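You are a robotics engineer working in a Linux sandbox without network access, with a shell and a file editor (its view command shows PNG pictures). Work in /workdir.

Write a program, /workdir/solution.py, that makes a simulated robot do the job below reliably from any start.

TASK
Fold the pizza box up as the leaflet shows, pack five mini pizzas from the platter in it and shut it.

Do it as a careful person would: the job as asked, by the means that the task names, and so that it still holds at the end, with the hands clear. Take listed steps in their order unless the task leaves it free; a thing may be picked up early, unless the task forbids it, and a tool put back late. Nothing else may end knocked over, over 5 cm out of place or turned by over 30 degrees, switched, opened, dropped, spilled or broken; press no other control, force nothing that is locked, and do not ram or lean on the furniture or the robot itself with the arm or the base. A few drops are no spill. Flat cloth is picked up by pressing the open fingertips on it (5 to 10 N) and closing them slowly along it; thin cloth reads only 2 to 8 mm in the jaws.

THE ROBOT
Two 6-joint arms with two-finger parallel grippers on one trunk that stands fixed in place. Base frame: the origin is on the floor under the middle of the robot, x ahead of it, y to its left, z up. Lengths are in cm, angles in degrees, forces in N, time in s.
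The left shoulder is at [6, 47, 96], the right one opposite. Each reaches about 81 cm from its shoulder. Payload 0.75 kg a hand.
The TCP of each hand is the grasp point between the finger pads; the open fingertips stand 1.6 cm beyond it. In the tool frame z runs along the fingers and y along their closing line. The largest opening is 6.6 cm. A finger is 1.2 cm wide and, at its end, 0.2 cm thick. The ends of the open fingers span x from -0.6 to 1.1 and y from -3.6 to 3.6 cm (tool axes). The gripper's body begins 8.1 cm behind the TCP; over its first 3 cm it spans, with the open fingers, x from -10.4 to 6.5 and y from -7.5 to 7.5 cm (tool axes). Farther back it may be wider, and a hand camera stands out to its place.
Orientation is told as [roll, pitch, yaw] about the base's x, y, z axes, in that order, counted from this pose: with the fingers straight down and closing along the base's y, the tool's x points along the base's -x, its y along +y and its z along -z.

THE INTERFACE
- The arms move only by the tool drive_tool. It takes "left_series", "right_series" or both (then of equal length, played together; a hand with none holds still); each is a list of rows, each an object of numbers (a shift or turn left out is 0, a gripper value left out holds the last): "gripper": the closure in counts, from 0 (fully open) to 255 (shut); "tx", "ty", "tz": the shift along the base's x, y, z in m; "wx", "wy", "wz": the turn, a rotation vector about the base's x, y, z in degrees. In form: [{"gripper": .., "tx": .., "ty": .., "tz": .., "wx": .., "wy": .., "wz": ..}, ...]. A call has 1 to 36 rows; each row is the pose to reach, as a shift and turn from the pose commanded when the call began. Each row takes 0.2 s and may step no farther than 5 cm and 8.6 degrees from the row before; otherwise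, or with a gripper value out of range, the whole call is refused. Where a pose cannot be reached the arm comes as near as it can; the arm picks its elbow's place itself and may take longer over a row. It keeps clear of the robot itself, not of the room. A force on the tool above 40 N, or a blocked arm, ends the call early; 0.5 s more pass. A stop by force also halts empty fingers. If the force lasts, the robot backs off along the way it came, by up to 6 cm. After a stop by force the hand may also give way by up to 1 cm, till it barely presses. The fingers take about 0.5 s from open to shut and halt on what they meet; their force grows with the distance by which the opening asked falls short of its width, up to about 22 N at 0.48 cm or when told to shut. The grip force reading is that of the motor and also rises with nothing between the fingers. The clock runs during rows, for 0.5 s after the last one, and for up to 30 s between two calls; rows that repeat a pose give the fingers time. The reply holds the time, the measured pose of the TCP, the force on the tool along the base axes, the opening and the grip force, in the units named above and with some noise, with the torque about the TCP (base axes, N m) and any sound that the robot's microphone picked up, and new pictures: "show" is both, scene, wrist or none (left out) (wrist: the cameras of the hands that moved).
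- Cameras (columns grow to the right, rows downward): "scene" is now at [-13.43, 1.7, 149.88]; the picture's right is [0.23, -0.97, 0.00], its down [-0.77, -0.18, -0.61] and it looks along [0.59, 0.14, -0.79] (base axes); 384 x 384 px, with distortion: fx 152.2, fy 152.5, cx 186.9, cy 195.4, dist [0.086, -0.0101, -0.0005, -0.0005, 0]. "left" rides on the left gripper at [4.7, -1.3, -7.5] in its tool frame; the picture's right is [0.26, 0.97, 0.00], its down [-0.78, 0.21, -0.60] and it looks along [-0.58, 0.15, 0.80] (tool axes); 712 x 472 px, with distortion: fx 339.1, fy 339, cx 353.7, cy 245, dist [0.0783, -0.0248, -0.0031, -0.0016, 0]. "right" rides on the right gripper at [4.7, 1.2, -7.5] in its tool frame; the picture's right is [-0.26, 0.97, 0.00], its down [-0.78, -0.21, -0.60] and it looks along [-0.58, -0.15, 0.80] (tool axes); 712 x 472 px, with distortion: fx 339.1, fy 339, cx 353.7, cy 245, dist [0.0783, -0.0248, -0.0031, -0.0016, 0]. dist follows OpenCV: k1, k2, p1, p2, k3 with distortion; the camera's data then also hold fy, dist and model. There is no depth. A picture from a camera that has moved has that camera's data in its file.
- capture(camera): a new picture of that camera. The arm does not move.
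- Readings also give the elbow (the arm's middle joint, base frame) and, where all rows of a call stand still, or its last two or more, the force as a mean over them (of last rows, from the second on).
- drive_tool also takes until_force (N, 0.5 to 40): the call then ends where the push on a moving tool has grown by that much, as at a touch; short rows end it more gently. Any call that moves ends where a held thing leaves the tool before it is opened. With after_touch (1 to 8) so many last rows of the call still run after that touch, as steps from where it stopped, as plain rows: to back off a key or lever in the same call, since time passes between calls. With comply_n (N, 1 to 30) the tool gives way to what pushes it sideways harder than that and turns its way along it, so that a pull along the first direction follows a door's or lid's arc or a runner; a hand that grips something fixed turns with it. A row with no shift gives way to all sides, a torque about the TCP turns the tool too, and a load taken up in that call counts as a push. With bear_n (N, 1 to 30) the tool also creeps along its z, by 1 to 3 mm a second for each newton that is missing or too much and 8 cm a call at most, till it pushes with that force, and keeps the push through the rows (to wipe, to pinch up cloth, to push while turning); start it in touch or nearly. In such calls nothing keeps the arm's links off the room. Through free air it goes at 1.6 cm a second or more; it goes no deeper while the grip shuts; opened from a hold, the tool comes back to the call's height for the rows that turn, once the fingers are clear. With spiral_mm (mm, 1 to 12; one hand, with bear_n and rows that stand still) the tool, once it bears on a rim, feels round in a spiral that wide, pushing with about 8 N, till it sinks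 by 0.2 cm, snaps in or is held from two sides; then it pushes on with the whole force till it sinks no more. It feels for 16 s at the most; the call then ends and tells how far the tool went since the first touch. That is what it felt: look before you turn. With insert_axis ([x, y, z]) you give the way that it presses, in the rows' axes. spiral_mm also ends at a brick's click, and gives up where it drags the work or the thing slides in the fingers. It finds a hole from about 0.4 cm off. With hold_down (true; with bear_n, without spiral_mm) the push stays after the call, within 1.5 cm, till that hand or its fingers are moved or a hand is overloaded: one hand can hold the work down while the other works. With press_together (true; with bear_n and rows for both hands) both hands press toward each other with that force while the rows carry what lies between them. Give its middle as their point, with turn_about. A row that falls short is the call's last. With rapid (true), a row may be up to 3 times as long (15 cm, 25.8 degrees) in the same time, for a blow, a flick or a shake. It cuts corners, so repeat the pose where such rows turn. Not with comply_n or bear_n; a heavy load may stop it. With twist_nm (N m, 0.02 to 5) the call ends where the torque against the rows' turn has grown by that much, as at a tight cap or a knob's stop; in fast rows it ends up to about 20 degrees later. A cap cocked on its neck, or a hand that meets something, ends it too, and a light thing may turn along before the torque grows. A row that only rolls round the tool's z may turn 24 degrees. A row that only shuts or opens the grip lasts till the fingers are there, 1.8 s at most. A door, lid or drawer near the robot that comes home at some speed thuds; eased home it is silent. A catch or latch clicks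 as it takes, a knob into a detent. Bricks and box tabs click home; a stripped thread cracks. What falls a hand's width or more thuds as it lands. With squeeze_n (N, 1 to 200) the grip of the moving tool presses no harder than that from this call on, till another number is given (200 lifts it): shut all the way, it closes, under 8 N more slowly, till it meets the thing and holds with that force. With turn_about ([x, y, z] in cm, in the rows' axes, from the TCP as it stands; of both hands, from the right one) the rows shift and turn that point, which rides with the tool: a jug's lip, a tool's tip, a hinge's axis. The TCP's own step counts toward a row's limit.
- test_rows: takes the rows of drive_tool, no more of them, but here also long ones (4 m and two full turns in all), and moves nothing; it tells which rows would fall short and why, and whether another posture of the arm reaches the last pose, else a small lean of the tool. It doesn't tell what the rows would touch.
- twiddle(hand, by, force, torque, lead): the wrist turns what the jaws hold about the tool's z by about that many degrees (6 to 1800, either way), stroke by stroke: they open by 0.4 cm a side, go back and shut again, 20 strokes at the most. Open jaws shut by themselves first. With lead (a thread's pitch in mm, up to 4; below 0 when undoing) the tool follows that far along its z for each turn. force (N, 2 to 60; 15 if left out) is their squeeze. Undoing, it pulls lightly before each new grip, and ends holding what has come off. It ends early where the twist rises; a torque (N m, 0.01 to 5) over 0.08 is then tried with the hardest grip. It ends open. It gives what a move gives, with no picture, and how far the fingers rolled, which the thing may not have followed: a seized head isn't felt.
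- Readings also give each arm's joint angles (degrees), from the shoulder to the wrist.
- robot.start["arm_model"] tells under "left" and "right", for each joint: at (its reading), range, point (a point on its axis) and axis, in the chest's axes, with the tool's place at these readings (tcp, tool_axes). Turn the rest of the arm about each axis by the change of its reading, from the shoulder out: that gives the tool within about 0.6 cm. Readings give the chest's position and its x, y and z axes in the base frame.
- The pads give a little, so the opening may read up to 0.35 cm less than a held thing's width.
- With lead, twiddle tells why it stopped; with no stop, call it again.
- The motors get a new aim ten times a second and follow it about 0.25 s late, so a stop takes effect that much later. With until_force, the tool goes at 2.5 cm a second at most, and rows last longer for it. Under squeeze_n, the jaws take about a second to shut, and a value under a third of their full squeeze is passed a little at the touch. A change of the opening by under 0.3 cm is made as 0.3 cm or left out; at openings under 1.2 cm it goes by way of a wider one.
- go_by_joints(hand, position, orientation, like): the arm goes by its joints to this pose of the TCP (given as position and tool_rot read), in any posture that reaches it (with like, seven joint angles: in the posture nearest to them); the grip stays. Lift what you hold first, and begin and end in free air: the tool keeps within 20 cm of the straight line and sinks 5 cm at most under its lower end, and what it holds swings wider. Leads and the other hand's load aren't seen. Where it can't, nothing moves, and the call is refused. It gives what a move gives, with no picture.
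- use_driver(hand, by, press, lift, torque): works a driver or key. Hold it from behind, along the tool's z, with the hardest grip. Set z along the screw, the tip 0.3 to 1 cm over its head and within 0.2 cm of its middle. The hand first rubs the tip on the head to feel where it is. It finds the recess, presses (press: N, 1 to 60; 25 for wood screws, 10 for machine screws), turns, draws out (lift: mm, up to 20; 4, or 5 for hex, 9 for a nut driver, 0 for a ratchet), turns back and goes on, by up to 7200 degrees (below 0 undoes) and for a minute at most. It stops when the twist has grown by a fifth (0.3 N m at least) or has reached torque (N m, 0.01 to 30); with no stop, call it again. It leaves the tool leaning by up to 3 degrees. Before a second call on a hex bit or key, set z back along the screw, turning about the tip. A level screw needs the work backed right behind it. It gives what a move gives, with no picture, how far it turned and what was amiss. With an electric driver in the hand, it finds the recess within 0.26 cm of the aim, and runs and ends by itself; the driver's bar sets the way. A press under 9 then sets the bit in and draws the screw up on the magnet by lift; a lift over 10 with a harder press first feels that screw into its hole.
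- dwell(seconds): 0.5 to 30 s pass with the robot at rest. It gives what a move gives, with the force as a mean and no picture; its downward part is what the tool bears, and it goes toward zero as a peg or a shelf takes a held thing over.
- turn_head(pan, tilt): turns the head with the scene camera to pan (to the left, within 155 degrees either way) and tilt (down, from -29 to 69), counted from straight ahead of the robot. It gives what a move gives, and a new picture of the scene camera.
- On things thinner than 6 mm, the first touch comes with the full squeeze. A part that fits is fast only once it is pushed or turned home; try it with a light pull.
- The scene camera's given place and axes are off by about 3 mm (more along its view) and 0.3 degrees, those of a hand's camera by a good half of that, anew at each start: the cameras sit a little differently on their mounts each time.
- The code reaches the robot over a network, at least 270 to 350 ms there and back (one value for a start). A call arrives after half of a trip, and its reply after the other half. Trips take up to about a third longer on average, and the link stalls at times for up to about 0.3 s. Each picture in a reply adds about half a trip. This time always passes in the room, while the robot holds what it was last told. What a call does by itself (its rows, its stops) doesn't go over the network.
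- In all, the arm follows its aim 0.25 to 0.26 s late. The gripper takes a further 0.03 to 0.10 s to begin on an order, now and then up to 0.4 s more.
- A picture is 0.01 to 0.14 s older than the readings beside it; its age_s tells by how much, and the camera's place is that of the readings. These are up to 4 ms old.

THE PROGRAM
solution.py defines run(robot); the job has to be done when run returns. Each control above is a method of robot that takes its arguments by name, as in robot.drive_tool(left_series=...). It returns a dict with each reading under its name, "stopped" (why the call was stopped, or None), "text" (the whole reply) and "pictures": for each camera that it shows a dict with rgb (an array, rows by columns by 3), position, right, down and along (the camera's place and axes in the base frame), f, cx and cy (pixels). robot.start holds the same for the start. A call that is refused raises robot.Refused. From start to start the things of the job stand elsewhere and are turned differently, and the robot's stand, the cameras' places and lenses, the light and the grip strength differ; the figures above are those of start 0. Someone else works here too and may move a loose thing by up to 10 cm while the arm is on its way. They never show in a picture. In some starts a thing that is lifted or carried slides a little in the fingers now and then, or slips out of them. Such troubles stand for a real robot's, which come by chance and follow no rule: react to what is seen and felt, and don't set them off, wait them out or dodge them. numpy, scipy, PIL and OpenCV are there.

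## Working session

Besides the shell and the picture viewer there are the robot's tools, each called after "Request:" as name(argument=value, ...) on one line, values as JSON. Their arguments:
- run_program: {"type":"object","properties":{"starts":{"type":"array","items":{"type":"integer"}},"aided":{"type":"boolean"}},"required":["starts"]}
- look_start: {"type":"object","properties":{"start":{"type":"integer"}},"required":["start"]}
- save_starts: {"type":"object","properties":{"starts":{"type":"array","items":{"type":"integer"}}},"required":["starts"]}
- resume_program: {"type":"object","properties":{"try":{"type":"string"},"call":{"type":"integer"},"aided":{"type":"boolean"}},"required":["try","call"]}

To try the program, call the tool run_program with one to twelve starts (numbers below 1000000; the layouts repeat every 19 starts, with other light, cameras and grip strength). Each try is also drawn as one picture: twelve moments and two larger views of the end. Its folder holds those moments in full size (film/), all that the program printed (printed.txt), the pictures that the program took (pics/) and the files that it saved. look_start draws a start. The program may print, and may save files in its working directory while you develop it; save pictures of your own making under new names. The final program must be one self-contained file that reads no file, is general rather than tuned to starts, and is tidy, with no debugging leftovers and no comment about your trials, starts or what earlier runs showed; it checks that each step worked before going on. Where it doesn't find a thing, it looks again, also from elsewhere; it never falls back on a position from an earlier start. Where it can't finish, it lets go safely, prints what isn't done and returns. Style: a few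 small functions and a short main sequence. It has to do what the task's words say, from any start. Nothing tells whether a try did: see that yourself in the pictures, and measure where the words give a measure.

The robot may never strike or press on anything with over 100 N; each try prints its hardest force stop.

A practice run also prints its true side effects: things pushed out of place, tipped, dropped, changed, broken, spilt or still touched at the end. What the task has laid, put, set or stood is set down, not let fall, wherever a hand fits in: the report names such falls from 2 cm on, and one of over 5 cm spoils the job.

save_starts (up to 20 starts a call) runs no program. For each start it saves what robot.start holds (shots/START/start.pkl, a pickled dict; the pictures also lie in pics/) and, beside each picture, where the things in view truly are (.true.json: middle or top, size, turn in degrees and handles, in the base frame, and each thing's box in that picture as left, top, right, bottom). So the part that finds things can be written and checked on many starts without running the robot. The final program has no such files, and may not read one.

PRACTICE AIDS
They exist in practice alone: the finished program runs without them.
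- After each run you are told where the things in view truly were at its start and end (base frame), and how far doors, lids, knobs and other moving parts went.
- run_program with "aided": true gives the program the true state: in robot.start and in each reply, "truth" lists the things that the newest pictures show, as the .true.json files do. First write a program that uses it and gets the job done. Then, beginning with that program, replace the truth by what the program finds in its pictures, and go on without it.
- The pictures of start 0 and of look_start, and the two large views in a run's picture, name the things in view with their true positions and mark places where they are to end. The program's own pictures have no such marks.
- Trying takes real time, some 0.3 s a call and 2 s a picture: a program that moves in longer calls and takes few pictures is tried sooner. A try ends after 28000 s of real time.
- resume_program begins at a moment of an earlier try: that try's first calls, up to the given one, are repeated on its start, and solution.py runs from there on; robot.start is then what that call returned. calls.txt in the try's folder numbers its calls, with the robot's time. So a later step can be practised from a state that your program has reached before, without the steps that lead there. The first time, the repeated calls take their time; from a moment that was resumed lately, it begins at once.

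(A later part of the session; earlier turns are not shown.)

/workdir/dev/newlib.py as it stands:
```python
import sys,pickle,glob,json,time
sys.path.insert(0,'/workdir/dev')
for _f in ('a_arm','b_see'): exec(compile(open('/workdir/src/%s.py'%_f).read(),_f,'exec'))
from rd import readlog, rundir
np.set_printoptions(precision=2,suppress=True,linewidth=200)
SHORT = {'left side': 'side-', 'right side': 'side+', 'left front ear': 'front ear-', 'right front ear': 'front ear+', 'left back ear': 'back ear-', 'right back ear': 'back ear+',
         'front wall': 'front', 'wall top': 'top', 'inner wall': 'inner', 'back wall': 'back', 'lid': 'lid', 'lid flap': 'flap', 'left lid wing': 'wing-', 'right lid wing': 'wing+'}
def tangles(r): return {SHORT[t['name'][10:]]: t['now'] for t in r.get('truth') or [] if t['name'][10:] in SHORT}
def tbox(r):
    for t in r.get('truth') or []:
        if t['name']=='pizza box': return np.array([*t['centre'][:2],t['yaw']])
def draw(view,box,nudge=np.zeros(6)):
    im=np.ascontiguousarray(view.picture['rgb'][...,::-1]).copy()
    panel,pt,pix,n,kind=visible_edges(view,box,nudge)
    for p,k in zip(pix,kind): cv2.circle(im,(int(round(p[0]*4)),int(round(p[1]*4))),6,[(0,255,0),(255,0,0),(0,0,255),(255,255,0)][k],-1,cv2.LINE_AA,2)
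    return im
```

```bash
cd /workdir; cat src/b_see.py
```

```text
# ---------------------------------------------------------------- the box

CARD = 0.3
TABLE = 74.0


def mirrored(points):
    return points + [(-u, v) for u, v in points[::-1]]


def make_panels():
    """name: (parent, a point of the crease, direction from the crease outward, outline), all in the flat blank."""
    panels = {
        'base': (None, (0, 0), (0, 0), mirrored([(9.65, -10.16), (9.65, 10.16)])),
        'front': ('base', (0, -10.16), (0, -1), mirrored([(9.75, -14.96), (9.75, -10.16)])),
        'top': ('front', (0, -14.96), (0, -1), mirrored([(9.3, -15.64), (9.3, -14.96)])),
        'inner': ('top', (0, -15.64), (0, -1), mirrored([(9.2, -20.2), (9.3, -15.64)])),
        'back': ('base', (0, 10.16), (0, 1), mirrored([(9.65, 10.16), (9.65, 14.96)])),
        'lid': ('back', (0, 14.96), (0, 1), mirrored([(9.2, 14.96), (9.2, 34.3)])),
        'flap': ('lid', (0, 34.3), (0, 1), mirrored([(8.75, 34.3), (7.6, 38.4)]))}
    for s, k in ((-1, '-'), (1, '+')):
        for name, parent, crease, out, outline in (
                ('side', 'base', (9.65, 0), (1, 0), [(9.65, -9.83), (14.45, -9.83), (14.45, 9.83), (9.65, 9.83)]),
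                ('front ear', 'side' + k, (0, -9.83), (0, -1), [(9.95, -15.75), (13.1, -15.75), (14.3, -13.95), (14.3, -9.83), (9.95, -9.83)]),
                ('back ear', 'side' + k, (0, 9.83), (0, 1), [(9.95, 9.83), (14.3, 9.83), (14.3, 13.5), (13.2, 15.35), (9.95, 15.35)]),
                ('wing', 'lid', (9.2, 26), (1, 0), [(9.2, 15.5), (10.4, 15.85), (11.5, 16.8), (12.4, 18.2), (13.15, 20.1), (13.15, 32.3), (9.2, 33.7)])):
            panels[name + k] = (parent, (s * crease[0], crease[1]), (s * out[0], out[1]), [(s * u, v) for u, v in outline[::s]])
    return panels


PANELS = make_panels()
NAMES = list(PANELS)
OUTLINES = [np.array(panel[3], float) for panel in PANELS.values()]
EDGES = [np.roll(outline, -1, 0) - outline for outline in OUTLINES]
OUTWARD = [np.c_[e[:, 1], -e[:, 0]] / np.linalg.norm(e, axis=1, keepdims=True) for e in EDGES]


def make_samples():
    """Points on the panels' outlines and on the two slots: panel, u, v, outward u, outward v, is a slot."""
    samples = [(0, s * u, -9.55, 0, 1, 1) for s in (-1, 1) for u in np.linspace(3.8, 6.8, 8)]
    for i in range(len(NAMES)):
        for corner, edge, out in zip(OUTLINES[i], EDGES[i], OUTWARD[i]):
            count = max(1, round(np.linalg.norm(edge) / 0.6))
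            samples += [(i, *(corner + edge * (k + 0.5) / count), *out, 0) for k in range(count)]
    return np.array(samples)


SAMPLES = make_samples()


def flat(v):
    return np.array([v[0], v[1], 0.0])


def family(names):
    """Indices of these panels and of all that hang on them."""
    names = set(names)
    for name, panel in PANELS.items():
        if panel[0] in names:
            names.add(name)
    return [NAMES.index(name) for name in names]


class Box:
    """Where the box is and how far each crease is folded."""

    def __init__(self, place, yaw, angles=None):
        self.place, self.yaw = np.array(place, float), wrapped(yaw)
        self.angles = dict(dict.fromkeys(NAMES[1:], 0.0), **(angles or {}))
        self.axes = rz(np.radians(yaw))

    def but(self, shift=(0, 0), turn=0.0, angles=None):
        return Box(self.place + flat(shift), self.yaw + turn, {**self.angles, **(angles or {})})

    def world(self, p):
        return self.place + np.asarray(p, float) @ self.axes.T

    def local(self, p):
        return (p - self.place) @ self.axes

    def hand(self, pose):
        """A hand's pose (TCP, axes, gap, push) taken from the box's axes to the base frame."""
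        p, axes, gap, push = pose
        return self.world(p), self.axes @ axes, gap, self.axes @ push

    def frames(self):
        """For each panel, the turn and shift that take points of the flat blank to the base frame."""
        turns, shifts = [self.axes], [self.place + UP * CARD / 2]
        for name, (parent, crease, out, _) in list(PANELS.items())[1:]:
            (c, s), e, h, i = cos_sin(self.angles[name]), flat(out), flat(crease), NAMES.index(parent)
            fold = np.eye(3) + (c - 1) * (np.outer(e, e) + np.outer(UP, UP)) + s * (np.outer(UP, e) - np.outer(e, UP))
            turns.append(turns[i] @ fold)
            shifts.append(shifts[i] + turns[i] @ (h - fold @ h))
        return np.array(turns), np.array(shifts)

    def point(self, name, p):
        """A point of a panel, given as in the flat blank, in the box's own axes."""
        return self.local(carry(self.frames(), [NAMES.index(name)], [p])[0])


def carry(frames, panels, points):
    return np.einsum('nij,nj->ni', frames[0][panels], points) + frames[1][panels]


def first_hit(frames, eye, points):
    """The nearest panel on each ray from eye through a point (or -1), and the share of the way to the point."""
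    nearest, which = np.full(len(points), np.inf), np.full(len(points), -1)
    for i, (turn, shift) in enumerate(zip(*frames)):
        start, ray = (eye - shift) @ turn, (points - eye) @ turn
        share = -start[2] / np.where(np.abs(ray[:, 2]) < 1e-9, 1e-9, ray[:, 2])
        outside = (start[:2] + share[:, None] * ray[:, :2]) @ OUTWARD[i].T - (OUTLINES[i] * OUTWARD[i]).sum(1)
        hit = (share > 0) & (share < nearest) & (outside.max(1) < 0.17)
        nearest[hit], which[hit] = share[hit], i
    return which, nearest


# ---------------------------------------------------------------- seeing

SILHOUETTE, OVERLAP, SLOT, CREASE = range(4)
CAMERA_PLAY = 0.4, 0.2
CELL, HALF = 0.5, 90
GRID = np.stack(np.meshgrid(np.arange(-20, 100, CELL), np.arange(-80, 110, CELL), indexing='ij'), -1)


def camera_of(picture):
    u, _, v = np.linalg.svd(np.array([picture['right'], picture['down'], picture['along']]).T)
    return u @ v, np.array(picture['position'], float)


def unit(v):
    return v / (np.linalg.norm(v, axis=-1, keepdims=True) + 1e-9)


class View:
    """A picture and the pose of its camera. Its layers are tan-ness, log brightness and 'not the robot'."""

    def __init__(self, picture, axes, eye):
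        self.picture, self.axes, self.eye = picture, axes, eye
        rgb = cv2.GaussianBlur(picture['rgb'].astype(np.float32), (0, 0), 0.8)
        total = rgb.sum(2) + 25
        tan, bright = (rgb[..., 0] - rgb[..., 2]) / total, np.percentile(total, 85)
        self.grey = np.percentile(tan[total > 0.7 * bright], 10)
        robot = (total < 0.45 * bright) & (tan < self.grey + 0.06) | (total < 0.17 * bright)
        self.layers = np.dstack([tan, np.log(total), ~robot]).astype(np.float32)
        self.card = np.clip((tan - self.grey - 0.07) / 0.03, -1, 1) * ~robot

    def project(self, points, nudge=np.zeros(6)):
        """Pixels of points; nudge turns and shifts the camera. Points outside its field go far off."""
        c, pic = (points - self.eye - nudge[3:]) @ rotation(nudge[:3]) @ self.axes, self.picture
        x, y = c[..., 0] / np.maximum(c[..., 2], 0.01), c[..., 1] / np.maximum(c[..., 2], 0.01)
        r2 = np.minimum(x * x + y * y, 3.0)
        k1, k2, p1, p2, k3 = pic['dist']
        gain = 1 + r2 * (k1 + r2 * (k2 + r2 * k3))
        return np.stack([pic['f'] * (x * gain + 2 * p1 * x * y + p2 * (r2 + 2 * x * x)) + pic['cx'],
                         pic['fy'] * (y * gain + 2 * p2 * x * y + p1 * (r2 + 2 * y * y)) + pic['cy']], -1)

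    def from_above(self, image, height, grid=GRID):
        """The image laid on a level plane."""
        pixels = self.project(np.dstack([grid, np.full(grid.shape[:2], height)])).clip(-9, 9999).astype(np.float32)
        return cv2.remap(image, pixels[..., 0], pixels[..., 1], cv2.INTER_LINEAR)


def visible_edges(view, box, nudge=np.zeros(6)):
    """The samples of the box's outline that the view should show: their panel, point, pixel, normal and kind."""
    frames, eye = box.frames(), view.eye + nudge[3:]
    panel, slot = SAMPLES[:, 0].astype(int), SAMPLES[:, 5] > 0
    point = np.c_[SAMPLES[:, 1:3], np.zeros(len(panel))]
    out, face = np.einsum('nij,nj->ni', frames[0][panel, :, :2], SAMPLES[:, 3:5]), frames[0][panel, :, 2]
    along, ray = np.cross(face, out), unit(carry(frames, panel, point) - eye)
    across = unit(np.cross(along, ray))
    across *= np.where((across * out).sum(1) < 0, -1, 1)[:, None]
    facing = (face * ray).sum(1)
    point[:, 2] = CARD / 2 * np.where(slot, -np.sign(facing), np.sign((across * face).sum(1)))
    place = carry(frames, panel, point)
    inside, (beyond, share), farther = first_hit(frames, eye, place - across * 0.4)[0], \
        first_hit(frames, eye, place + across * 0.45), first_hit(frames, eye, place + across * 0.9)[0]
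    depth = (share - 1) * np.linalg.norm(place - eye, axis=1)
    level = (beyond >= 0) & (np.abs(depth) < 0.5) & ((frames[0][beyond, :, 2] * face).sum(1) > 0.94)
    kind = np.select([slot, level, (beyond < 0) & (farther < 0)], [SLOT, CREASE, SILHOUETTE], OVERLAP)
    pixel = view.project(place, nudge)
    normal = unit(view.project(place + along * 0.1, nudge) - pixel)[:, ::-1] * [1, -1]
    normal *= np.sign((normal * (view.project(place + across * 0.1, nudge) - pixel)).sum(1))[:, None]
    seen = (inside == panel) & (np.abs(facing) > 0.12) & ((kind != OVERLAP) | (beyond >= 0) & (depth > -0.8))
    seen &= (pixel > 3).all(1) & (pixel < np.array(view.layers.shape[1::-1]) - 4).all(1)
    return panel[seen], point[seen], pixel[seen], normal[seen], kind[seen]


def match_edges(view, pixel, normal, kind, reach):
    """Seek each edge along its normal: how many pixels off it lies, how strong it is, and whether it is in sight."""
    span = np.arange(-reach - 8, reach + 9, dtype=np.float32)
    at = (pixel[:, None] + normal[:, None] * span[None, :, None]).astype(np.float32)
    tan, light, clear = cv2.remap(view.layers, at[..., 0], at[..., 1], cv2.INTER_LINEAR).transpose(2, 0, 1) if len(at) else np.zeros((3, 0, len(span)))
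    middle = np.arange(8, len(span) - 8)

    def mean(layer, first, last):
        return np.mean([layer[:, middle + k] for k in range(first, last + 1)], 0)

    in_sight = np.minimum(mean(clear, -7, -3), mean(clear, 3, 7)) > 0.7
    step = (mean(tan, -3, -1) - mean(tan, 1, 3)) / 0.05 * np.clip((mean(tan, -7, -4) - mean(tan, 4, 7)) / 0.07, 0, 1)
    shade = np.abs(mean(light, -2, -1) - mean(light, 1, 2)) / 0.05
    slit = (np.minimum(mean(tan, -8, -6), mean(tan, 6, 8)) - mean(tan, -3, 3)) / 0.02
    groove = (np.minimum(mean(light, -8, -5), mean(light, 5, 8)) - mean(light, -2, 2)) / 0.03
    score = np.choose(kind[:, None], [step, shade, slit, groove]) * in_sight
    best = np.argmax(np.minimum(score, 4 + 0.2 * score) * (1 - 0.4 * (span[middle] / (reach + 1)) ** 2), 1).clip(1, len(middle) - 2)
    a, b, c = (score[np.arange(len(best)), best + k] for k in (-1, 0, 1))
    fine = np.clip(0.5 * (a - c) / np.minimum(a - 2 * b + c, -1e-6), -0.5, 0.5)
    return span[middle][best] + fine, b * (b >= np.maximum(a, c)), in_sight[:, reach]


class Fit:
    """Lays the box on some views. The unknowns: a nudge of each camera (6), of the box (3) and of the free creases."""

    def __init__(self, views, box, camera, pose, creases, reaches, ignore=()):
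        self.views, self.start, self.creases = views, box, list(creases)
        self.prior = np.r_[np.tile(np.repeat([np.radians(camera[0]), camera[1]], 3), len(views)), pose[0], pose[0], pose[1], list(creases.values())]
        self.x, self.agreement, self.count = np.zeros(len(self.prior)), 0.0, 0
        self.covariance = np.diag(self.prior ** 2)
        for reach in reaches:
            self.refine(reach, family(ignore))
        self.nudges, self.box = self.unpack(self.x)

    def unpack(self, x):
        nudges, shift, (turn, *folds) = np.split(x, 6 * len(self.views) + np.array([0, 2]))
        return nudges.reshape(-1, 6), self.start.but(shift, turn, {n: self.start.angles[n] + d for n, d in zip(self.creases, folds)})

    def refine(self, reach, ignore):
        kinds = [SILHOUETTE] if reach > 16 else [SILHOUETTE, SLOT] if reach > 8 else range(4)
        (nudges, box), parts = self.unpack(self.x), []
        for view, nudge in zip(self.views, nudges):
            edges = visible_edges(view, box, nudge)
            panel, point, pixel, normal, kind = (e[np.isin(edges[4], kinds) & ~np.isin(edges[0], ignore)] for e in edges)
            parts.append((panel, point, pixel, normal, kind, *match_edges(view, pixel, normal, kind, reach)))
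        pixel, normal, kind, off, strength, in_sight = map(np.concatenate, list(zip(*parts))[2:])

        def misses(x):
            nudges, box = self.unpack(x)
            frames = box.frames()
            moved = np.vstack([view.project(carry(frames, *part[:2]), nudge) for view, nudge, part in zip(self.views, nudges, parts)])
            return ((moved - pixel) * normal).sum(1) - off

        x0, miss0 = self.x, misses(self.x)
        slope = np.array([(misses(x0 + d) - miss0) / d.sum() for d in np.diag(self.prior * 1e-3)]).T
        trust = (strength > 1) * np.array([1, 0.4, 1, 0.4])[kind] / (2.5 + reach / 5) ** 2
        for scale in np.maximum(reach / np.array([1, 2, 4, 4, 6, 6]), 1):
            miss = miss0 + slope @ (self.x - x0)
            weight = trust / (1 + (miss / scale) ** 2) ** 2
            self.covariance = np.linalg.inv(slope.T @ (slope * weight[:, None]) + np.diag(self.prior ** -2))
            self.x = self.x - self.covariance @ (slope.T @ (weight * miss) + self.x / self.prior ** 2)
        expected = slope[in_sight & (kind == SILHOUETTE), nudges.size:nudges.size + 3]
        found = slope[in_sight & (kind == SILHOUETTE) & (strength > 1) & (np.abs(miss) < 2.2), nudges.size:nudges.size + 3]
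        self.count = len(found)
        self.agreement = np.linalg.eigvals(np.linalg.solve(expected.T @ expected + np.diag([200, 200, 8]), found.T @ found)).real.min()

    @property
    def good(self):
        """Whether enough of the outline was found, for every way in which the box could be off."""
        return self.count >= 25 and self.agreement > 0.3

    def evidence(self, angles=None, names=NAMES):
        """How well the box lies on the views with these angles: by its area, and by the edges of the named panels."""
        box, score = self.box.but(angles=angles), 0.0
        for view, nudge in zip(self.views, self.nudges):
            edges = visible_edges(view, box, nudge)
            pixel, normal, kind = (e[np.isin(edges[0], family(names)) & (edges[4] != CREASE)] for e in edges[2:])
            off, strength, in_sight = match_edges(view, pixel, normal, kind, 4)
            found = np.clip(strength / 2, 0, 1) * np.exp(-(off / 2.5) ** 2)
            score += cover(view, box, nudge) / 260 + np.where(kind == SILHOUETTE, found - 0.4, 0.6 * found - 0.2) @ in_sight
        return score


def cover(view, box, nudge):
    """The pixels of card that the box covers in a view, less the pixels of other things."""
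    frames, mask = box.frames(), np.zeros(view.card.shape, np.uint8)
    for i, outline in enumerate(OUTLINES):
        rim = (outline[:, None] + EDGES[i][:, None] * np.linspace(0, 0.9, 10)[:, None]).reshape(-1, 2)
        pixels = view.project(carry(frames, [i] * len(rim), np.c_[rim, np.zeros(len(rim))]), nudge)
        cv2.fillPoly(mask, [np.round(pixels.clip(-9999, 9999) * 16).astype(np.int32)], 1, shift=4)
    return view.card[mask > 0].sum()


def track(views, box, unsure):
    """Refit the box in views of a hand camera; unsure gives the range of each crease that may have moved."""
    loose = {name: 5.0 for name, angle in box.angles.items() if abs(angle) > 3 and name not in unsure}
    fits = [Fit(views, box, CAMERA_PLAY, (1.5, 5), loose, reaches, unsure) for reaches in ((12, 8, 6, 4), (40, 24, 12, 8, 6, 4))]
    fit, angles = max(fits, key=lambda f: f.count), {}
    for name, (low, high) in unsure.items():
        angles[name] = max(np.arange(low, high + 0.1, 2.0),
                           key=lambda a: fit.evidence({**angles, name: a}, [name]) - ((a - box.angles[name]) / (high - low) * 4) ** 2)
    return Fit(views, fit.box.but(angles=angles), CAMERA_PLAY, (0.5, 2), {**loose, **dict.fromkeys(unsure, 5.0)}, (8, 6, 4, 4))


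def card_map(view):
    """The table from above: 1 where it looks like card, -1 where it is bare, 0 where it is hidden."""
    tan, light, clear = view.from_above(view.layers, TABLE + CARD).transpose(2, 0, 1)
    near = (clear > 0.9) & (np.abs(GRID - [42, 5]) < [20, 50]).all(-1)
    bare = np.percentile(tan[near & (light > np.median(light[near]) - 0.1)], 25)
    return (np.clip((tan - bare - 0.065) / 0.03, -1, 1) * (clear > 0.5)).astype(np.float32)


def shadow(box, eye, margin=0.0):
    """The box as seen from eye, on a square of grid cells round its place."""
    frames, image = box.frames(), np.zeros((2 * HALF + 1, 2 * HALF + 1), np.uint8)
    for i, outline in enumerate(OUTLINES):
        corners = carry(frames, [i] * len(outline), np.c_[outline, np.zeros(len(outline))])
        corners = eye + (corners - eye) * ((TABLE + CARD - eye[2]) / (corners[:, 2:] - eye[2]))
        cells = np.round(((corners - box.place)[:, 1::-1] / CELL + HALF) * 16).astype(np.int32)
        cv2.fillPoly(image, [cells], 1, shift=4)
    size = 2 * int(margin / CELL) + 1
    return cv2.dilate(image, cv2.getStructuringElement(cv2.MORPH_ELLIPSE, (size, size))).astype(np.float32)


def covers(box, eye, points, margin):
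    """Which points of the table the box hides from eye."""
    cells = np.round((points - box.place)[:, :2] / CELL + HALF).astype(int).clip(0, 2 * HALF)
    return shadow(box, eye, margin)[cells[:, 0], cells[:, 1]] > 0


def find_box(view, box, yaws, within):
    """The pose, no farther than within from box, at which its shape fits a view of the table best; None if it fits nowhere."""
    seen, best = card_map(view), (0.4, None)
    allowed = np.linalg.norm(GRID - box.place[:2], axis=-1) < within
    for yaw in yaws:
        turned = Box(box.place, yaw, box.angles)
        inner, outer = shadow(turned, view.eye), shadow(turned, view.eye, 2.5)
        score = cv2.filter2D(seen, -1, (inner - 1.5 * (outer - inner)) / inner.sum(), borderType=cv2.BORDER_CONSTANT) * allowed
        if score.max() > best[0]:
            best = score.max(), Box([*GRID[np.unravel_index(score.argmax(), score.shape)], box.place[2]], yaw, box.angles)
    return best[1]


def square(centre, half, cell):
    """A grid of points on a square."""
    ticks = np.arange(-round(half / cell), round(half / cell) + 1) * cell
    return np.stack(np.meshgrid(centre[0] + ticks, centre[1] + ticks, indexing='ij'), -1)


def redness(view, height, grid):
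    """How red the picture is on a level plane; card, wood and the table give about 0."""
    red, green, blue = view.from_above(view.picture['rgb'].astype(np.float32), height, grid).transpose(2, 0, 1)
    return (red - 2 * green + blue) / (red + green + blue + 25)


def find_pizzas(view, centre, half):
    """The places of the pizzas in a square round centre, clearest first: red discs with a paler ring all round."""
    grid, patch = square(centre, half, 0.25), square((0, 0), 4, 0.25)
    red, radius = redness(view, centre[2], grid), np.linalg.norm(patch, axis=-1)
    disc, ring = (radius > 0.7) & (radius < 1.9), (radius > 2.8) & (radius < 3.9)
    halves = [patch @ cos_sin(angle) > 0.5 for angle in range(0, 360, 60)]
    score = np.min([cv2.filter2D(red, -1, (disc & h) / (disc & h).sum() - (ring & h) / (ring & h).sum()) for h in halves], 0)
    peaks = (score > 0.035) & (score == cv2.dilate(score, np.ones((25, 25))))
    return [np.array([*p, centre[2]]) for p in grid[peaks][np.argsort(-score[peaks])]]


def sauce_centre(view, place):
    """The exact middle of a pizza in a close view, or None if its sauce is not seen whole."""
    grid = square(place, 3.2, 0.05)
    red = cv2.GaussianBlur(redness(view, place[2], grid), (0, 0), 1)
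    sauce = (red > 0.55 * np.percentile(red, 92)) & (np.linalg.norm(grid - place[:2], axis=-1) < 2.9)
    hull = cv2.convexHull(grid[sauce].astype(np.float32))
    middle, radius = cv2.minEnclosingCircle(hull)
    return np.array([*middle, place[2]]) if 1.6 < radius < 2.5 and cv2.contourArea(hull) > 2.6 * radius ** 2 else None
```

```bash
cd /workdir; for s in 28 32 22 25 37 2 16; do echo == $s; sed -n '/== shut/,$p' runs/062_start$s/dev.txt | grep -vE "^0\.[0-9]" | cut -c1-220; done; for s in 34 24; do echo == $s; sed -n '/== pack/,$p' runs/062_start$s/dev.txt | cut -c1-200; done
```

```text
== 28
== shut at #414
FLAP REST 42.096439999222895 45.4
#425 1221s shut (40.9 -0.2 -2) err -0.60 0.34 0.2 [179 0.72][115 0.17][112 0.13] | top 80/86 inner 87/93 back 88/? lid 69/65
1.0 [  0.24 -12.9    9.95] [ 0.24 -8.7  13.49] e [-0.06  0.05 -0.1 ] [ 0.2 -0.  -0. ] F [ 5.  5. -4.] w 5.50/5.50/0 back 90.2 lid 61.7 flap 46.2 [42.  -0.1 -2. ]
#449 1276s shut (41.6 0.0 -1) err -0.46 0.34 1.2 [160 0.67][255 0.82][153 0.39] | top 80/86 inner 87/93 back 47/? lid 55/51 flap 86/34
BEFORE DWELL {'back': 85.4, 'lid': 51.3, 'flap': 34.1}
END [42.1 -0.3 -2. ] wing- 91 flap 34 lid 51 top 86 fe- 90 be- 89 wing+ 94 back 50
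== 32
== shut at #427
FLAP REST 58.47534202621076 58.5
#438 1247s shut (39.7 0.4 -3) err 0.44 0.58 0.7 [164 0.73][133 0.17][126 0.19] | top 84/90 back 87/? lid 69/66 wing- 94/90
1.0 [  0.31 -12.88   9.97] [ 0.31 -8.67 13.51] e [ 0.01  0.07 -0.08] [ 0.1 -0.3 -0.2] F [ 6.  4. -4.] w 5.50/5.50/0 back 87.2 lid 84.9 flap 91.0 [39.3 -0.6 -5. ]
#462 1300s shut (39.7 0.1 -4) err 0.42 0.69 1.0 [170 0.57][129 0.30][86 0.34] | top 84/90 back 90/? lid 92/94 wing- 94/90
BEFORE DWELL {'back': 88.0, 'lid': 94.0, 'flap': 85.8}
END [39.3 -0.6 -5. ] top 90 be- 90 fe- 90 front 89 back 88 inner 90 flap 86 be+ 90 wing- 90 lid 94 side- 90 wing+ 97 side+ 90
== 22
== shut at #429
FLAP REST 54.42168949210287 54.6
#440 1306s shut (40.9 -0.4 -1) err -0.03 0.07 -0.4 [162 0.68][127 0.13][129 0.10] | back 87/? lid 70/67 wing- 96/90
1.0 [  0.27 -12.99   9.77] [ 0.24 -8.77 13.29] e [-0.04 -0.03 -0.29] [-0.2 -0.2  0.2] F [ 6.  4. -3.] w 5.50/5.50/0 back 86.7 lid 85.1 flap 90.4 [40.9 -1.1 -2. ]
#464 1362s shut (40.8 -0.8 -2) err -0.13 0.25 -0.2 [171 0.71][152 0.25][108 0.47] | back 87/? lid 94/94 wing- 96/90
BEFORE DWELL {'back': 87.5, 'lid': 93.9, 'flap': 85.8}
END [40.9 -1.1 -2. ] top 88 fe- 90 front 89 be- 90 inner 91 flap 86 back 88 be+ 90 side- 89 wing- 90 lid 94 wing+ 96 side+ 89
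== 25
== shut at #437
FLAP REST 54.8525112583827 56.9
#448 1290s shut (41.2 0.5 -2) err 0.36 0.30 0.2 [166 0.77][126 0.13][126 0.11] | top 84/90 back 87/? lid 69/66 wing- 95/90
1.0 [  0.4  -12.97   9.88] [ 0.38 -8.76 13.41] e [ 0.09 -0.02 -0.18] [ 0.1 -0.2  0. ] F [ 6.  5. -3.] w 5.50/5.50/0 back 86.8 lid 86.0 flap 90.3 [40.7 -0.2 -3. ]
#472 1344s shut (41.0 0.1 -3) err 0.27 0.25 0.1 [157 0.73][130 0.51][94 0.51] | top 84/89 back 91/? lid 86/94 wing- 95/90
BEFORE DWELL {'back': 87.5, 'lid': 94.1, 'flap': 85.6}
END [40.7 -0.2 -3. ] top 89 be- 90 fe- 90 front 89 inner 90 back 88 flap 86 be+ 90 wing- 90 side- 90 lid 94
== 37
== shut at #445
FLAP REST 46.164513212792976 44.4
#456 1293s shut (41.9 -1.1 2) err 0.05 -0.15 -1.0 [183 0.77][130 0.30][130 0.22] | back 86/? lid 70/66 wing- 95/89
1.0 [  0.31 -12.96   9.81] [ 0.32 -8.72 13.33] e [ 0.01  0.01 -0.25] [-0.3 -0.  -0.1] F [ 6.  4. -4.] w 5.51/5.50/0 back 90.2 lid 63.8 flap 38.1 [42.3 -0.5  3. ]
#480 1346s shut (42.1 -1.1 0) err -0.02 -0.06 -0.7 [125 0.59][242 0.78][138 0.39] | back 50/? lid 53/54 flap 86/58 wing- 95/89
BEFORE DWELL {'back': 79.4, 'lid': 53.7, 'flap': 58.1}
END [42.1 -1.   1. ] wing- 89 lid 54 flap 58 fe- 90 top 86 be- 89 front 89 inner 94
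== 2
== shut at #454
FLAP REST 56.48601457958613 55.6
#465 1352s shut (42.1 -0.3 3) err 0.63 -0.17 -0.6 [184 0.74][129 0.29][125 0.24] | top 84/90 back 88/? lid 69/66 wing- 95/90
1.0 [  0.44 -12.96  10.03] [ 0.44 -8.74 13.58] e [ 0.14 -0.   -0.01] [ 0.1 -0.3 -0.2] F [ 6.  4. -3.] w 5.51/5.50/0 back 86.7 lid 85.4 flap 90.4 [41.5 -0.5  3. ]
#489 1407s shut (42.1 -0.7 3) err 0.62 -0.20 -0.4 [163 0.68][130 0.45][115 0.55] | top 84/90 back 90/? lid 86/94 wing- 95/90
BEFORE DWELL {'back': 87.5, 'lid': 94.0, 'flap': 85.7}
END [41.5 -0.5  3. ] fe- 90 top 90 be- 90 front 89 inner 89 back 88 flap 86 be+ 90 side- 89 wing- 90 lid 94
== 16
== shut at #466
FLAP REST 80.07689887184486 77.9
#477 1349s shut (41.2 -0.4 -2) err 0.73 0.01 0.0 [175 0.75][121 0.26][123 0.29] | top 81/87 inner 86/92 back 90/? lid 68/68
  #492 stopped in row 4 (right hand): the held thing left the tool; the commanded pose is now the measured one
1.0 [  0.05 -12.98   9.96] [ 0.06 -8.71 13.5 ] e [-0.24  0.   -0.09] [-0.3  0.2  0.1] F [-1. -0.  1.] w 5.55/5.50/0 back 88.6 lid 58.6 flap 78.5 [40.6 -6.1 -2. ]
  #495 stopped in row 13 (right hand): the arm was blocked; the commanded pose is now the measured one
Stopped: stopped in row 13 (right hand): the arm was blocked; the commanded pose is now the measured one. Not done: shut.
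END [40.7 -5.2 37. ] flap -18 lid 59 wing+ 94 be+ 90 wing- 90 top 87 back 79 inner 92 front 89 side+ 89
== 34
== pack at #376
#382 1102s slide (41.4 -0.5 -1) err 0.35 0.08 1.0 [131 0.64] | front 83/89 top 82/87 inner 87/92 wing- 95/91
#384 1105s pizzas_in_box (41.5 -0.2 -1) err 0.46 0.41 1.1 [107 0.39] | top 82/87 inner 87/92 wing- 95/91
#395 1130s pizzas_in_box (41.5 -0.3 -1) err 0.46 0.34 1.1 [107 0.41] | top 82/87 inner 86/92 wing- 95/91
#406 1157s pizzas_in_box (41.4 -0.3 -1) err 0.44 0.26 1.1 [105 0.43] | top 81/87 inner 86/92 wing- 95/91
#417 1183s pizzas_in_box (41.5 -0.4 -1) err 0.46 0.24 1.1 [104 0.43] | top 81/87 inner 85/92 wing- 95/91
#428 1209s pizzas_in_box (41.4 -0.3 -1) err 0.44 0.26 1.1 [111 0.45] | top 81/87 inner 85/92 wing- 95/91
#439 1236s pizzas_in_box (41.5 -0.3 -1) err 0.47 0.29 1.1 [112 0.45] | top 81/87 inner 85/92 wing- 95/91
Trying again to pack all the pizzas: no more pizzas to be seen
#451 1236s search (42.0 -0.5 -1) err 1.00 0.10 1.1  | top 81/87 wing- 95/91
#453 1263s recover (41.3 -0.3 -1) err 0.33 0.29 1.0 [83 0.76] | wing- 95/91
#456 1270s pizzas_in_box (41.5 -0.3 -1) err 0.49 0.33 1.1 [108 0.61] | wing- 95/91
Trying again to pack all the pizzas: no more pizzas to be seen
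#468 1270s search (42.0 -0.5 -1) err 1.00 0.10 1.1  | wing- 95/91
#470 1297s recover (41.4 -0.3 -1) err 0.36 0.26 0.9 [87 0.75] | wing- 95/91
#473 1304s pizzas_in_box (41.5 -0.3 -1) err 0.49 0.34 1.1 [107 0.40] | wing- 95/91
Trying again to pack all the pizzas: no more pizzas to be seen
#485 1304s search (42.0 -0.5 -1) err 1.00 0.10 1.1  | wing- 95/91
#487 1331s recover (41.4 -0.3 -1) err 0.36 0.28 0.9 [88 0.82] | wing- 95/91
#490 1339s pizzas_in_box (41.5 -0.3 -1) err 0.46 0.34 1.1 [105 0.58] | wing- 95/91
Trying again to pack all the pizzas: no more pizzas to be seen
#502 1339s search (42.0 -0.5 -1) err 1.00 0.10 1.1  | wing- 95/91
#504 1366s recover (41.4 -0.3 -1) err 0.37 0.29 0.8 [83 0.71] | wing- 95/91
#507 1373s pizzas_in_box (41.5 -0.3 -1) err 0.46 0.34 1.1 [107 0.60] | wing- 95/91
Trying again to pack all the pizzas: no more pizzas to be seen
#519 1373s search (42.0 -0.5 -1) err 1.00 0.10 1.1  | wing- 95/91
#521 1400s recover (41.3 -0.3 -1) err 0.34 0.27 1.0 [85 0.73] | wing- 95/91
#524 1408s pizzas_in_box (41.5 -0.2 -1) err 0.48 0.37 1.0 [110 0.42] | wing- 95/91
Trying again to pack all the pizzas: no more pizzas to be seen
#536 1408s search (42.0 -0.5 -1) err 1.00 0.10 1.0  | wing- 95/91
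#538 1434s recover (41.4 -0.3 -1) err 0.35 0.28 0.9 [86 0.81] | wing- 95/91
#541 1442s pizzas_in_box (41.5 -0.3 -1) err 0.48 0.32 1.1 [110 0.42] | wing- 95/91
Trying again to pack all the pizzas: no more pizzas to be seen
#553 1442s search (42.0 -0.5 -1) err 1.00 0.10 1.1  | wing- 95/91
#555 1469s recover (41.4 -0.3 -1) err 0.35 0.26 1.0 [86 0.80] | wing- 95/91
#558 1477s pizzas_in_box (41.5 -0.3 -1) err 0.50 0.34 1.1 [110 0.42] | wing- 95/91
Trying again to pack all the pizzas: no more pizzas to be seen
#570 1477s search (42.0 -0.5 -1) err 1.00 0.10 1.1  | wing- 95/91
#572 1504s recover (41.3 -0.3 -1) err 0.35 0.27 0.9 [84 0.65] | wing- 95/91
#575 1511s pizzas_in_box (41.5 -0.3 -1) err 0.46 0.34 1.0 [109 0.42] | top 83/87 wing- 95/91
Trying again to pack all the pizzas: no more pizzas to be seen
Stopped: could not pack all the pizzas. Not done: pack, shut.
END [41.  -0.6 -2. ] flap 66 wing- 91 lid -2 wing+ 95 be- 90 back 19 be+ 92 top 87
== 24
== pack at #386
#392 1147s slide (40.7 -0.3 -2) err -0.54 0.90 0.7 [123 0.75] | front 81/89 top 81/89
#394 1150s pizzas_in_box (40.8 0.0 -2) err -0.39 1.24 0.8 [115 0.67] | front 85/89 top 82/89
#405 1176s pizzas_in_box (40.7 -0.2 -2) err -0.45 1.00 0.8 [108 0.41] | top 84/89
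The pizza is not in the fingers.
#415 1201s pizzas_in_box (40.8 -0.2 -2) err -0.41 0.99 0.9 [106 0.43] | top 84/89
#426 1226s pizzas_in_box (40.8 -0.2 -2) err -0.40 0.96 0.9 [109 0.41] | top 84/89
#437 1252s pizzas_in_box (40.8 -0.2 -2) err -0.41 1.01 0.8 [104 0.63] | top 85/89
#448 1278s pizzas_in_box (40.8 -0.2 -2) err -0.41 1.00 0.8 [105 0.66] | top 85/89
#459 1304s pizzas_in_box (40.8 -0.2 -2) err -0.41 1.02 0.8 [102 0.67] | top 85/89
Trying again to pack all the pizzas: no more pizzas to be seen
#471 1304s search (41.5 -1.5 -2) err 0.30 -0.30 0.8  | top 85/89
#473 1331s recover (40.8 -0.3 -2) err -0.41 0.92 0.7 [74 0.43] | top 84/89
#476 1338s pizzas_in_box (40.8 -0.2 -2) err -0.38 1.03 0.8 [108 0.64] | top 84/89
Trying again to pack all the pizzas: no more pizzas to be seen
#488 1338s search (41.5 -1.5 -2) err 0.30 -0.30 0.8  | top 84/89
#490 1365s recover (40.8 -0.3 -2) err -0.44 0.92 0.8 [80 0.63] | top 83/89
#493 1373s pizzas_in_box (40.8 -0.1 -2) err -0.44 1.08 0.8 [109 0.42] | top 84/89
Trying again to pack all the pizzas: no more pizzas to be seen
#505 1373s search (41.5 -1.5 -2) err 0.30 -0.30 0.8  | top 84/89
#507 1400s recover (40.8 -0.3 -2) err -0.43 0.93 0.8 [85 0.73] | 
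#510 1408s pizzas_in_box (40.8 -0.1 -2) err -0.38 1.08 0.9 [111 0.64] | top 84/89
Trying again to pack all the pizzas: no more pizzas to be seen
#522 1408s search (41.5 -1.5 -2) err 0.30 -0.30 0.9  | top 84/89
#524 1435s recover (40.8 -0.3 -2) err -0.41 0.89 0.8 [76 0.73] | top 84/89
#527 1443s pizzas_in_box (40.8 -0.2 -2) err -0.40 1.00 0.9 [109 0.44] | top 84/89
Trying again to pack all the pizzas: no more pizzas to be seen
#539 1443s search (41.5 -1.5 -2) err 0.30 -0.30 0.9  | top 84/89
#541 1470s recover (40.8 -0.3 -2) err -0.43 0.94 0.6 [84 0.68] | top 82/89
#544 1478s pizzas_in_box (40.8 -0.1 -2) err -0.36 1.10 0.9 [109 0.61] | top 82/89
Trying again to pack all the pizzas: no more pizzas to be seen
#556 1478s search (41.5 -1.5 -2) err 0.30 -0.30 0.9  | top 82/89
#558 1505s recover (40.8 -0.3 -2) err -0.45 0.92 0.9 [81 0.79] | top 81/89
#561 1513s pizzas_in_box (40.8 -0.2 -2) err -0.41 1.04 0.8 [109 0.44] | top 83/89
Trying again to pack all the pizzas: no more pizzas to be seen
#573 1513s search (41.5 -1.5 -2) err 0.30 -0.30 0.8  | top 83/89
#575 1540s recover (40.8 -0.3 -2) err -0.42 0.95 0.7 [75 0.55] | top 83/89
#578 1548s pizzas_in_box (40.8 -0.1 -2) err -0.41 1.05 0.8 [106 0.62] | top 83/89
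Trying again to pack all the pizzas: no more pizzas to be seen
Stopped: could not pack all the pizzas. Not done: pack, shut.
END [41.2 -1.2 -3. ] flap 72 wing- 90 lid -2 wing+ 96 back 18 be+ 92 top 89 side- 89
```

```bash
cd /workdir; cat dev/mont.py | head -30; cat dev/rd.py; ls runs/062_start34 | grep -v st_; ls runs/062_start34/pics | sed -n '1,3p;150,153p'; cat dev/t_look.py; cat dev/mk_bench.py
```

```text
import sys,cv2,numpy as np,os
# mont.py out cols scale flip files...
out,cols,scale,flip=sys.argv[1],int(sys.argv[2]),float(sys.argv[3]),int(sys.argv[4])
ims=[]
for f in sys.argv[5:]:
    im=cv2.imread(f)
    if flip and 'scene' not in f and 'film' not in f: im=im[::-1,::-1].copy()
    im=cv2.resize(im,None,fx=scale,fy=scale,interpolation=cv2.INTER_AREA if scale<1 else cv2.INTER_CUBIC)
    cv2.putText(im,os.path.basename(f)[:-4],(4,14),0,0.5,(0,255,255),1)
    ims.append(im)
H=max(i.shape[0] for i in ims);W=max(i.shape[1] for i in ims)
rows=(len(ims)+cols-1)//cols
M=np.zeros((rows*H,cols*W,3),np.uint8)
for k,im in enumerate(ims): M[k//cols*H:k//cols*H+im.shape[0],k%cols*W:k%cols*W+im.shape[1]]=im
cv2.imwrite(out,M)
import pickle, cv2, glob, numpy as np
def rundir(n): return sorted(glob.glob(f"/workdir/runs/{int(n):03d}_*" if str(n).isdigit() else "/workdir/runs/" + n))[-1]
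def readlog(n, pics=True):
    L = []
    with open(rundir(n) + '/log.pkl', 'rb') as f:
        while True:
            try: e = pickle.load(f)
            except (EOFError, pickle.UnpicklingError): break
            if pics:
                for p in e['rep']['pictures'].values(): p['rgb'] = cv2.imdecode(p['rgb'], 1)
            L.append(e)
    return L
calls.txt
dev.txt
film
film.png
log.pkl
pics
printed.txt
solution.py
000_left.json
000_left.png
000_right.json
387_left.png
389_left.json
389_left.png
396_left.json
"""t_look.py RUN:call ...: redo logged looks and draw all their views"""
from t_scan import *
ims=[]
for arg in sys.argv[1:]:
    run,n=arg.split(':'); o=[o for o in pickle.load(open('/workdir/tmp/seq_%s.pkl'%run,'rb')) if o['n']==int(n)][0]
    un={k for g in o['guesses'] for k in g}
    box=Box(*o['box']).but(angles={k:v for k,v in o['ta'].items() if k not in un}); views=[mkview(v) for v in o['views']]
    f=solve(views,box,o['guesses']); print(arg,f.count,round(f.agreement,2),' '.join('%s %.0f/%.0f'%(k,f.box.angles[k],v) for k,v in o['ta'].items() if abs(f.box.angles[k]-v)>3))
    for view,nudge in zip(views,f.nudges):
        im=np.ascontiguousarray(view.picture['rgb'][...,::-1]).copy()
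        panel,pt,pix,nn,kind=visible_edges(view,f.box,nudge); off,st,ins=match_edges(view,pix,nn,kind,4)
        for p,k,a,b,c in zip(pix,kind,off,st,ins):
            if k==0 and c: cv2.circle(im,(int(round(p[0]*4)),int(round(p[1]*4))),9,(0,255,0) if b>1 and abs(a)<2.2 else (0,0,255),-1,cv2.LINE_AA,2)
        im=cv2.resize(im,None,fx=0.6,fy=0.6,interpolation=cv2.INTER_AREA); cv2.putText(im,arg[9:],(4,16),0,0.6,(0,255,255),2); ims.append(im)
while len(ims)%3: ims.append(ims[0]*0)
cv2.imwrite('/workdir/tmp/o.png',np.vstack([np.hstack(ims[i:i+3]) for i in range(0,len(ims),3)]))
"""mk_bench.py RUN...: gather looks (all their views) into tmp/seq_RUN.pkl"""
from newlib import *
for pat in sys.argv[1:]:
  for d in sorted(glob.glob('/workdir/runs/%s*'%pat)):
    run=d.split('/')[-1]; L=readlog(run); sts=sorted(int(s[-7:-4]) for s in glob.glob(d+'/st_*.pkl')); out=[]; known={}; cur=None
    for e in L:
        known.update(tangles(e['rep']))
        if 'look' in e['note']:
            end=min([s for s in sts if s>=e['n']]+[9999]); S=e['note']['look']
            cur=dict(run=run,n=end,arm=e['note']['args'][0],box=S['boxes'][0],guesses=S['guesses'],views=[],step=S['step'])
            if end<9999: cur['after']=pickle.load(open(d+'/st_%03d.pkl'%end,'rb'))['boxes'][0]; out.append(cur)
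        if cur and e['n']<=cur['n'] and cur['arm'] in e['rep']['pictures']:
            h=cur['arm']; pic=e['rep']['pictures'][h]; arm=Arm(h,e['rep']); arm.error=S['arms'][h=='right']['error']
            cur['views'].append(({**pic,'rgb':cv2.imencode('.jpg',pic['rgb'],[1,97,7,0x111111])[1]},*arm.camera(pic,arm.q))); cur['ta']=dict(known); cur['seen']=set(cur.get('seen',()))|set(tangles(e['rep'])); cur['tb']=tbox(e['rep'])
    out=[o for o in out if o['views']]
    pickle.dump(out,open('/workdir/tmp/seq_%s.pkl'%run,'wb')); print(run,len(out),end='; ')
```

```bash
cd /workdir; cat dev/newlib.py; cat dev/t_scan.py | head -30; ls runs/062_start34/pics | grep png | awk -F_ '$1>=425 && $1<=445' | tr '\n' ' '; python3 dev/mont.py tmp/o.png 2 0.8 0 runs/062_start34/pics/439_right.png runs/062_start34/pics/456_right.png runs/062_start24/pics/405_right.png runs/062_start24/pics/459_right.png
```

```text
import sys,pickle,glob,json,time
sys.path.insert(0,'/workdir/dev')
for _f in ('a_arm','b_see'): exec(compile(open('/workdir/src/%s.py'%_f).read(),_f,'exec'))
from rd import readlog, rundir
np.set_printoptions(precision=2,suppress=True,linewidth=200)
SHORT = {'left side': 'side-', 'right side': 'side+', 'left front ear': 'front ear-', 'right front ear': 'front ear+', 'left back ear': 'back ear-', 'right back ear': 'back ear+',
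         'front wall': 'front', 'wall top': 'top', 'inner wall': 'inner', 'back wall': 'back', 'lid': 'lid', 'lid flap': 'flap', 'left lid wing': 'wing-', 'right lid wing': 'wing+'}
def tangles(r): return {SHORT[t['name'][10:]]: t['now'] for t in r.get('truth') or [] if t['name'][10:] in SHORT}
def tbox(r):
    for t in r.get('truth') or []:
        if t['name']=='pizza box': return np.array([*t['centre'][:2],t['yaw']])
def draw(view,box,nudge=np.zeros(6)):
    im=np.ascontiguousarray(view.picture['rgb'][...,::-1]).copy()
    panel,pt,pix,n,kind=visible_edges(view,box,nudge)
    for p,k in zip(pix,kind): cv2.circle(im,(int(round(p[0]*4)),int(round(p[1]*4))),6,[(0,255,0),(255,0,0),(0,0,255),(255,255,0)][k],-1,cv2.LINE_AA,2)
    return im
"""t_scan.py PAT: sequential replay of logged looks with the present track()"""
from newlib import *
from multiprocessing import Pool
import os; cv2.setNumThreads(1)
if os.environ.get('X'):
    import newlib; newlib.os=os; exec(open(os.environ['X']).read(),vars(newlib)); from newlib import *
def mkview(v): return View({**v[0],'rgb':cv2.imdecode(v[0]['rgb'],1)},v[1],v[2])
def solve(views,box,guesses):
    return max((track(views,box.but(angles={k:g[k][0] for k in g}),{k:g[k][1:] for k in g}) for g in guesses),key=Fit.evidence if len(guesses)>1 else id)
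def one(f):
    out=[]; mine=None; prev=None
    for o in pickle.load(open(f,'rb')):
        box=Box(*o['box'])
        if mine is not None:
            box=box.but(angles={k:v for k,v in mine.angles.items() if abs(prev[2][k]-box.angles[k])<0.01})
        guesses=[{k:((2,0,14) if k=='top' and v==(8,0,20) else v) for k,v in g.items()} for g in o['guesses']]
        views=[mkview(v) for v in o['views']]; t=time.time()
        far=any(k in g and len(g)==1 for g in guesses for k in('side+','wing+','flap')) and o['run']>='061'
        for k in range(1+far,len(views)+1):
            fit=solve(views[:k],box,guesses)
            if fit.good: break
        errs={n:(fit.box.angles[n],v) for n,v in o['ta'].items() if n in o['seen']}
        out.append((o['run'],o['n'],fit.good,errs,time.time()-t,k-far,fit.agreement,{n for g in guesses for n in g}))
        mine=fit.box if fit.good else box.but(angles={n:o['ta'].get(n,0) for g in guesses for n in g}); prev=o['after']
        mine=mine.but(angles={n:v for n,(e,v) in errs.items() if abs(e-v)>15})
    return out
if __name__=='__main__':
    R=sum(Pool(2).map(one,sorted(sum((glob.glob('/workdir/tmp/seq_%s*'%p) for p in sys.argv[1:]),[])),1),[])
    pickle.dump(R,open('/workdir/tmp/scan.pkl','wb'))
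    e=np.array([a-b for r in R if r[2] for k,(a,b) in r[3].items() if k in r[7]]); e2=np.array([a-b for r in R if r[2] for k,(a,b) in r[3].items() if k not in r[7] and abs(b)>7])
428_left.png 430_left.png 439_right.png 441_right.png 442_scene.png 444_right.png [ WARN:0@0.021] global loadsave.cpp:275 findDecoder imread_('runs/062_start34/pics/456_right.png'): can't open/read file: check file path/integrity
Traceback (most recent call last):
  File "/workdir/dev/mont.py", line 8, in <module>
    im=cv2.resize(im,None,fx=scale,fy=scale,interpolation=cv2.INTER_AREA if scale<1 else cv2.INTER_CUBIC)
cv2.error: OpenCV(4.12.0) /io/opencv/modules/imgproc/src/resize.cpp:4208: error: (-215:Assertion failed) !ssize.empty() in function 'resize'
```

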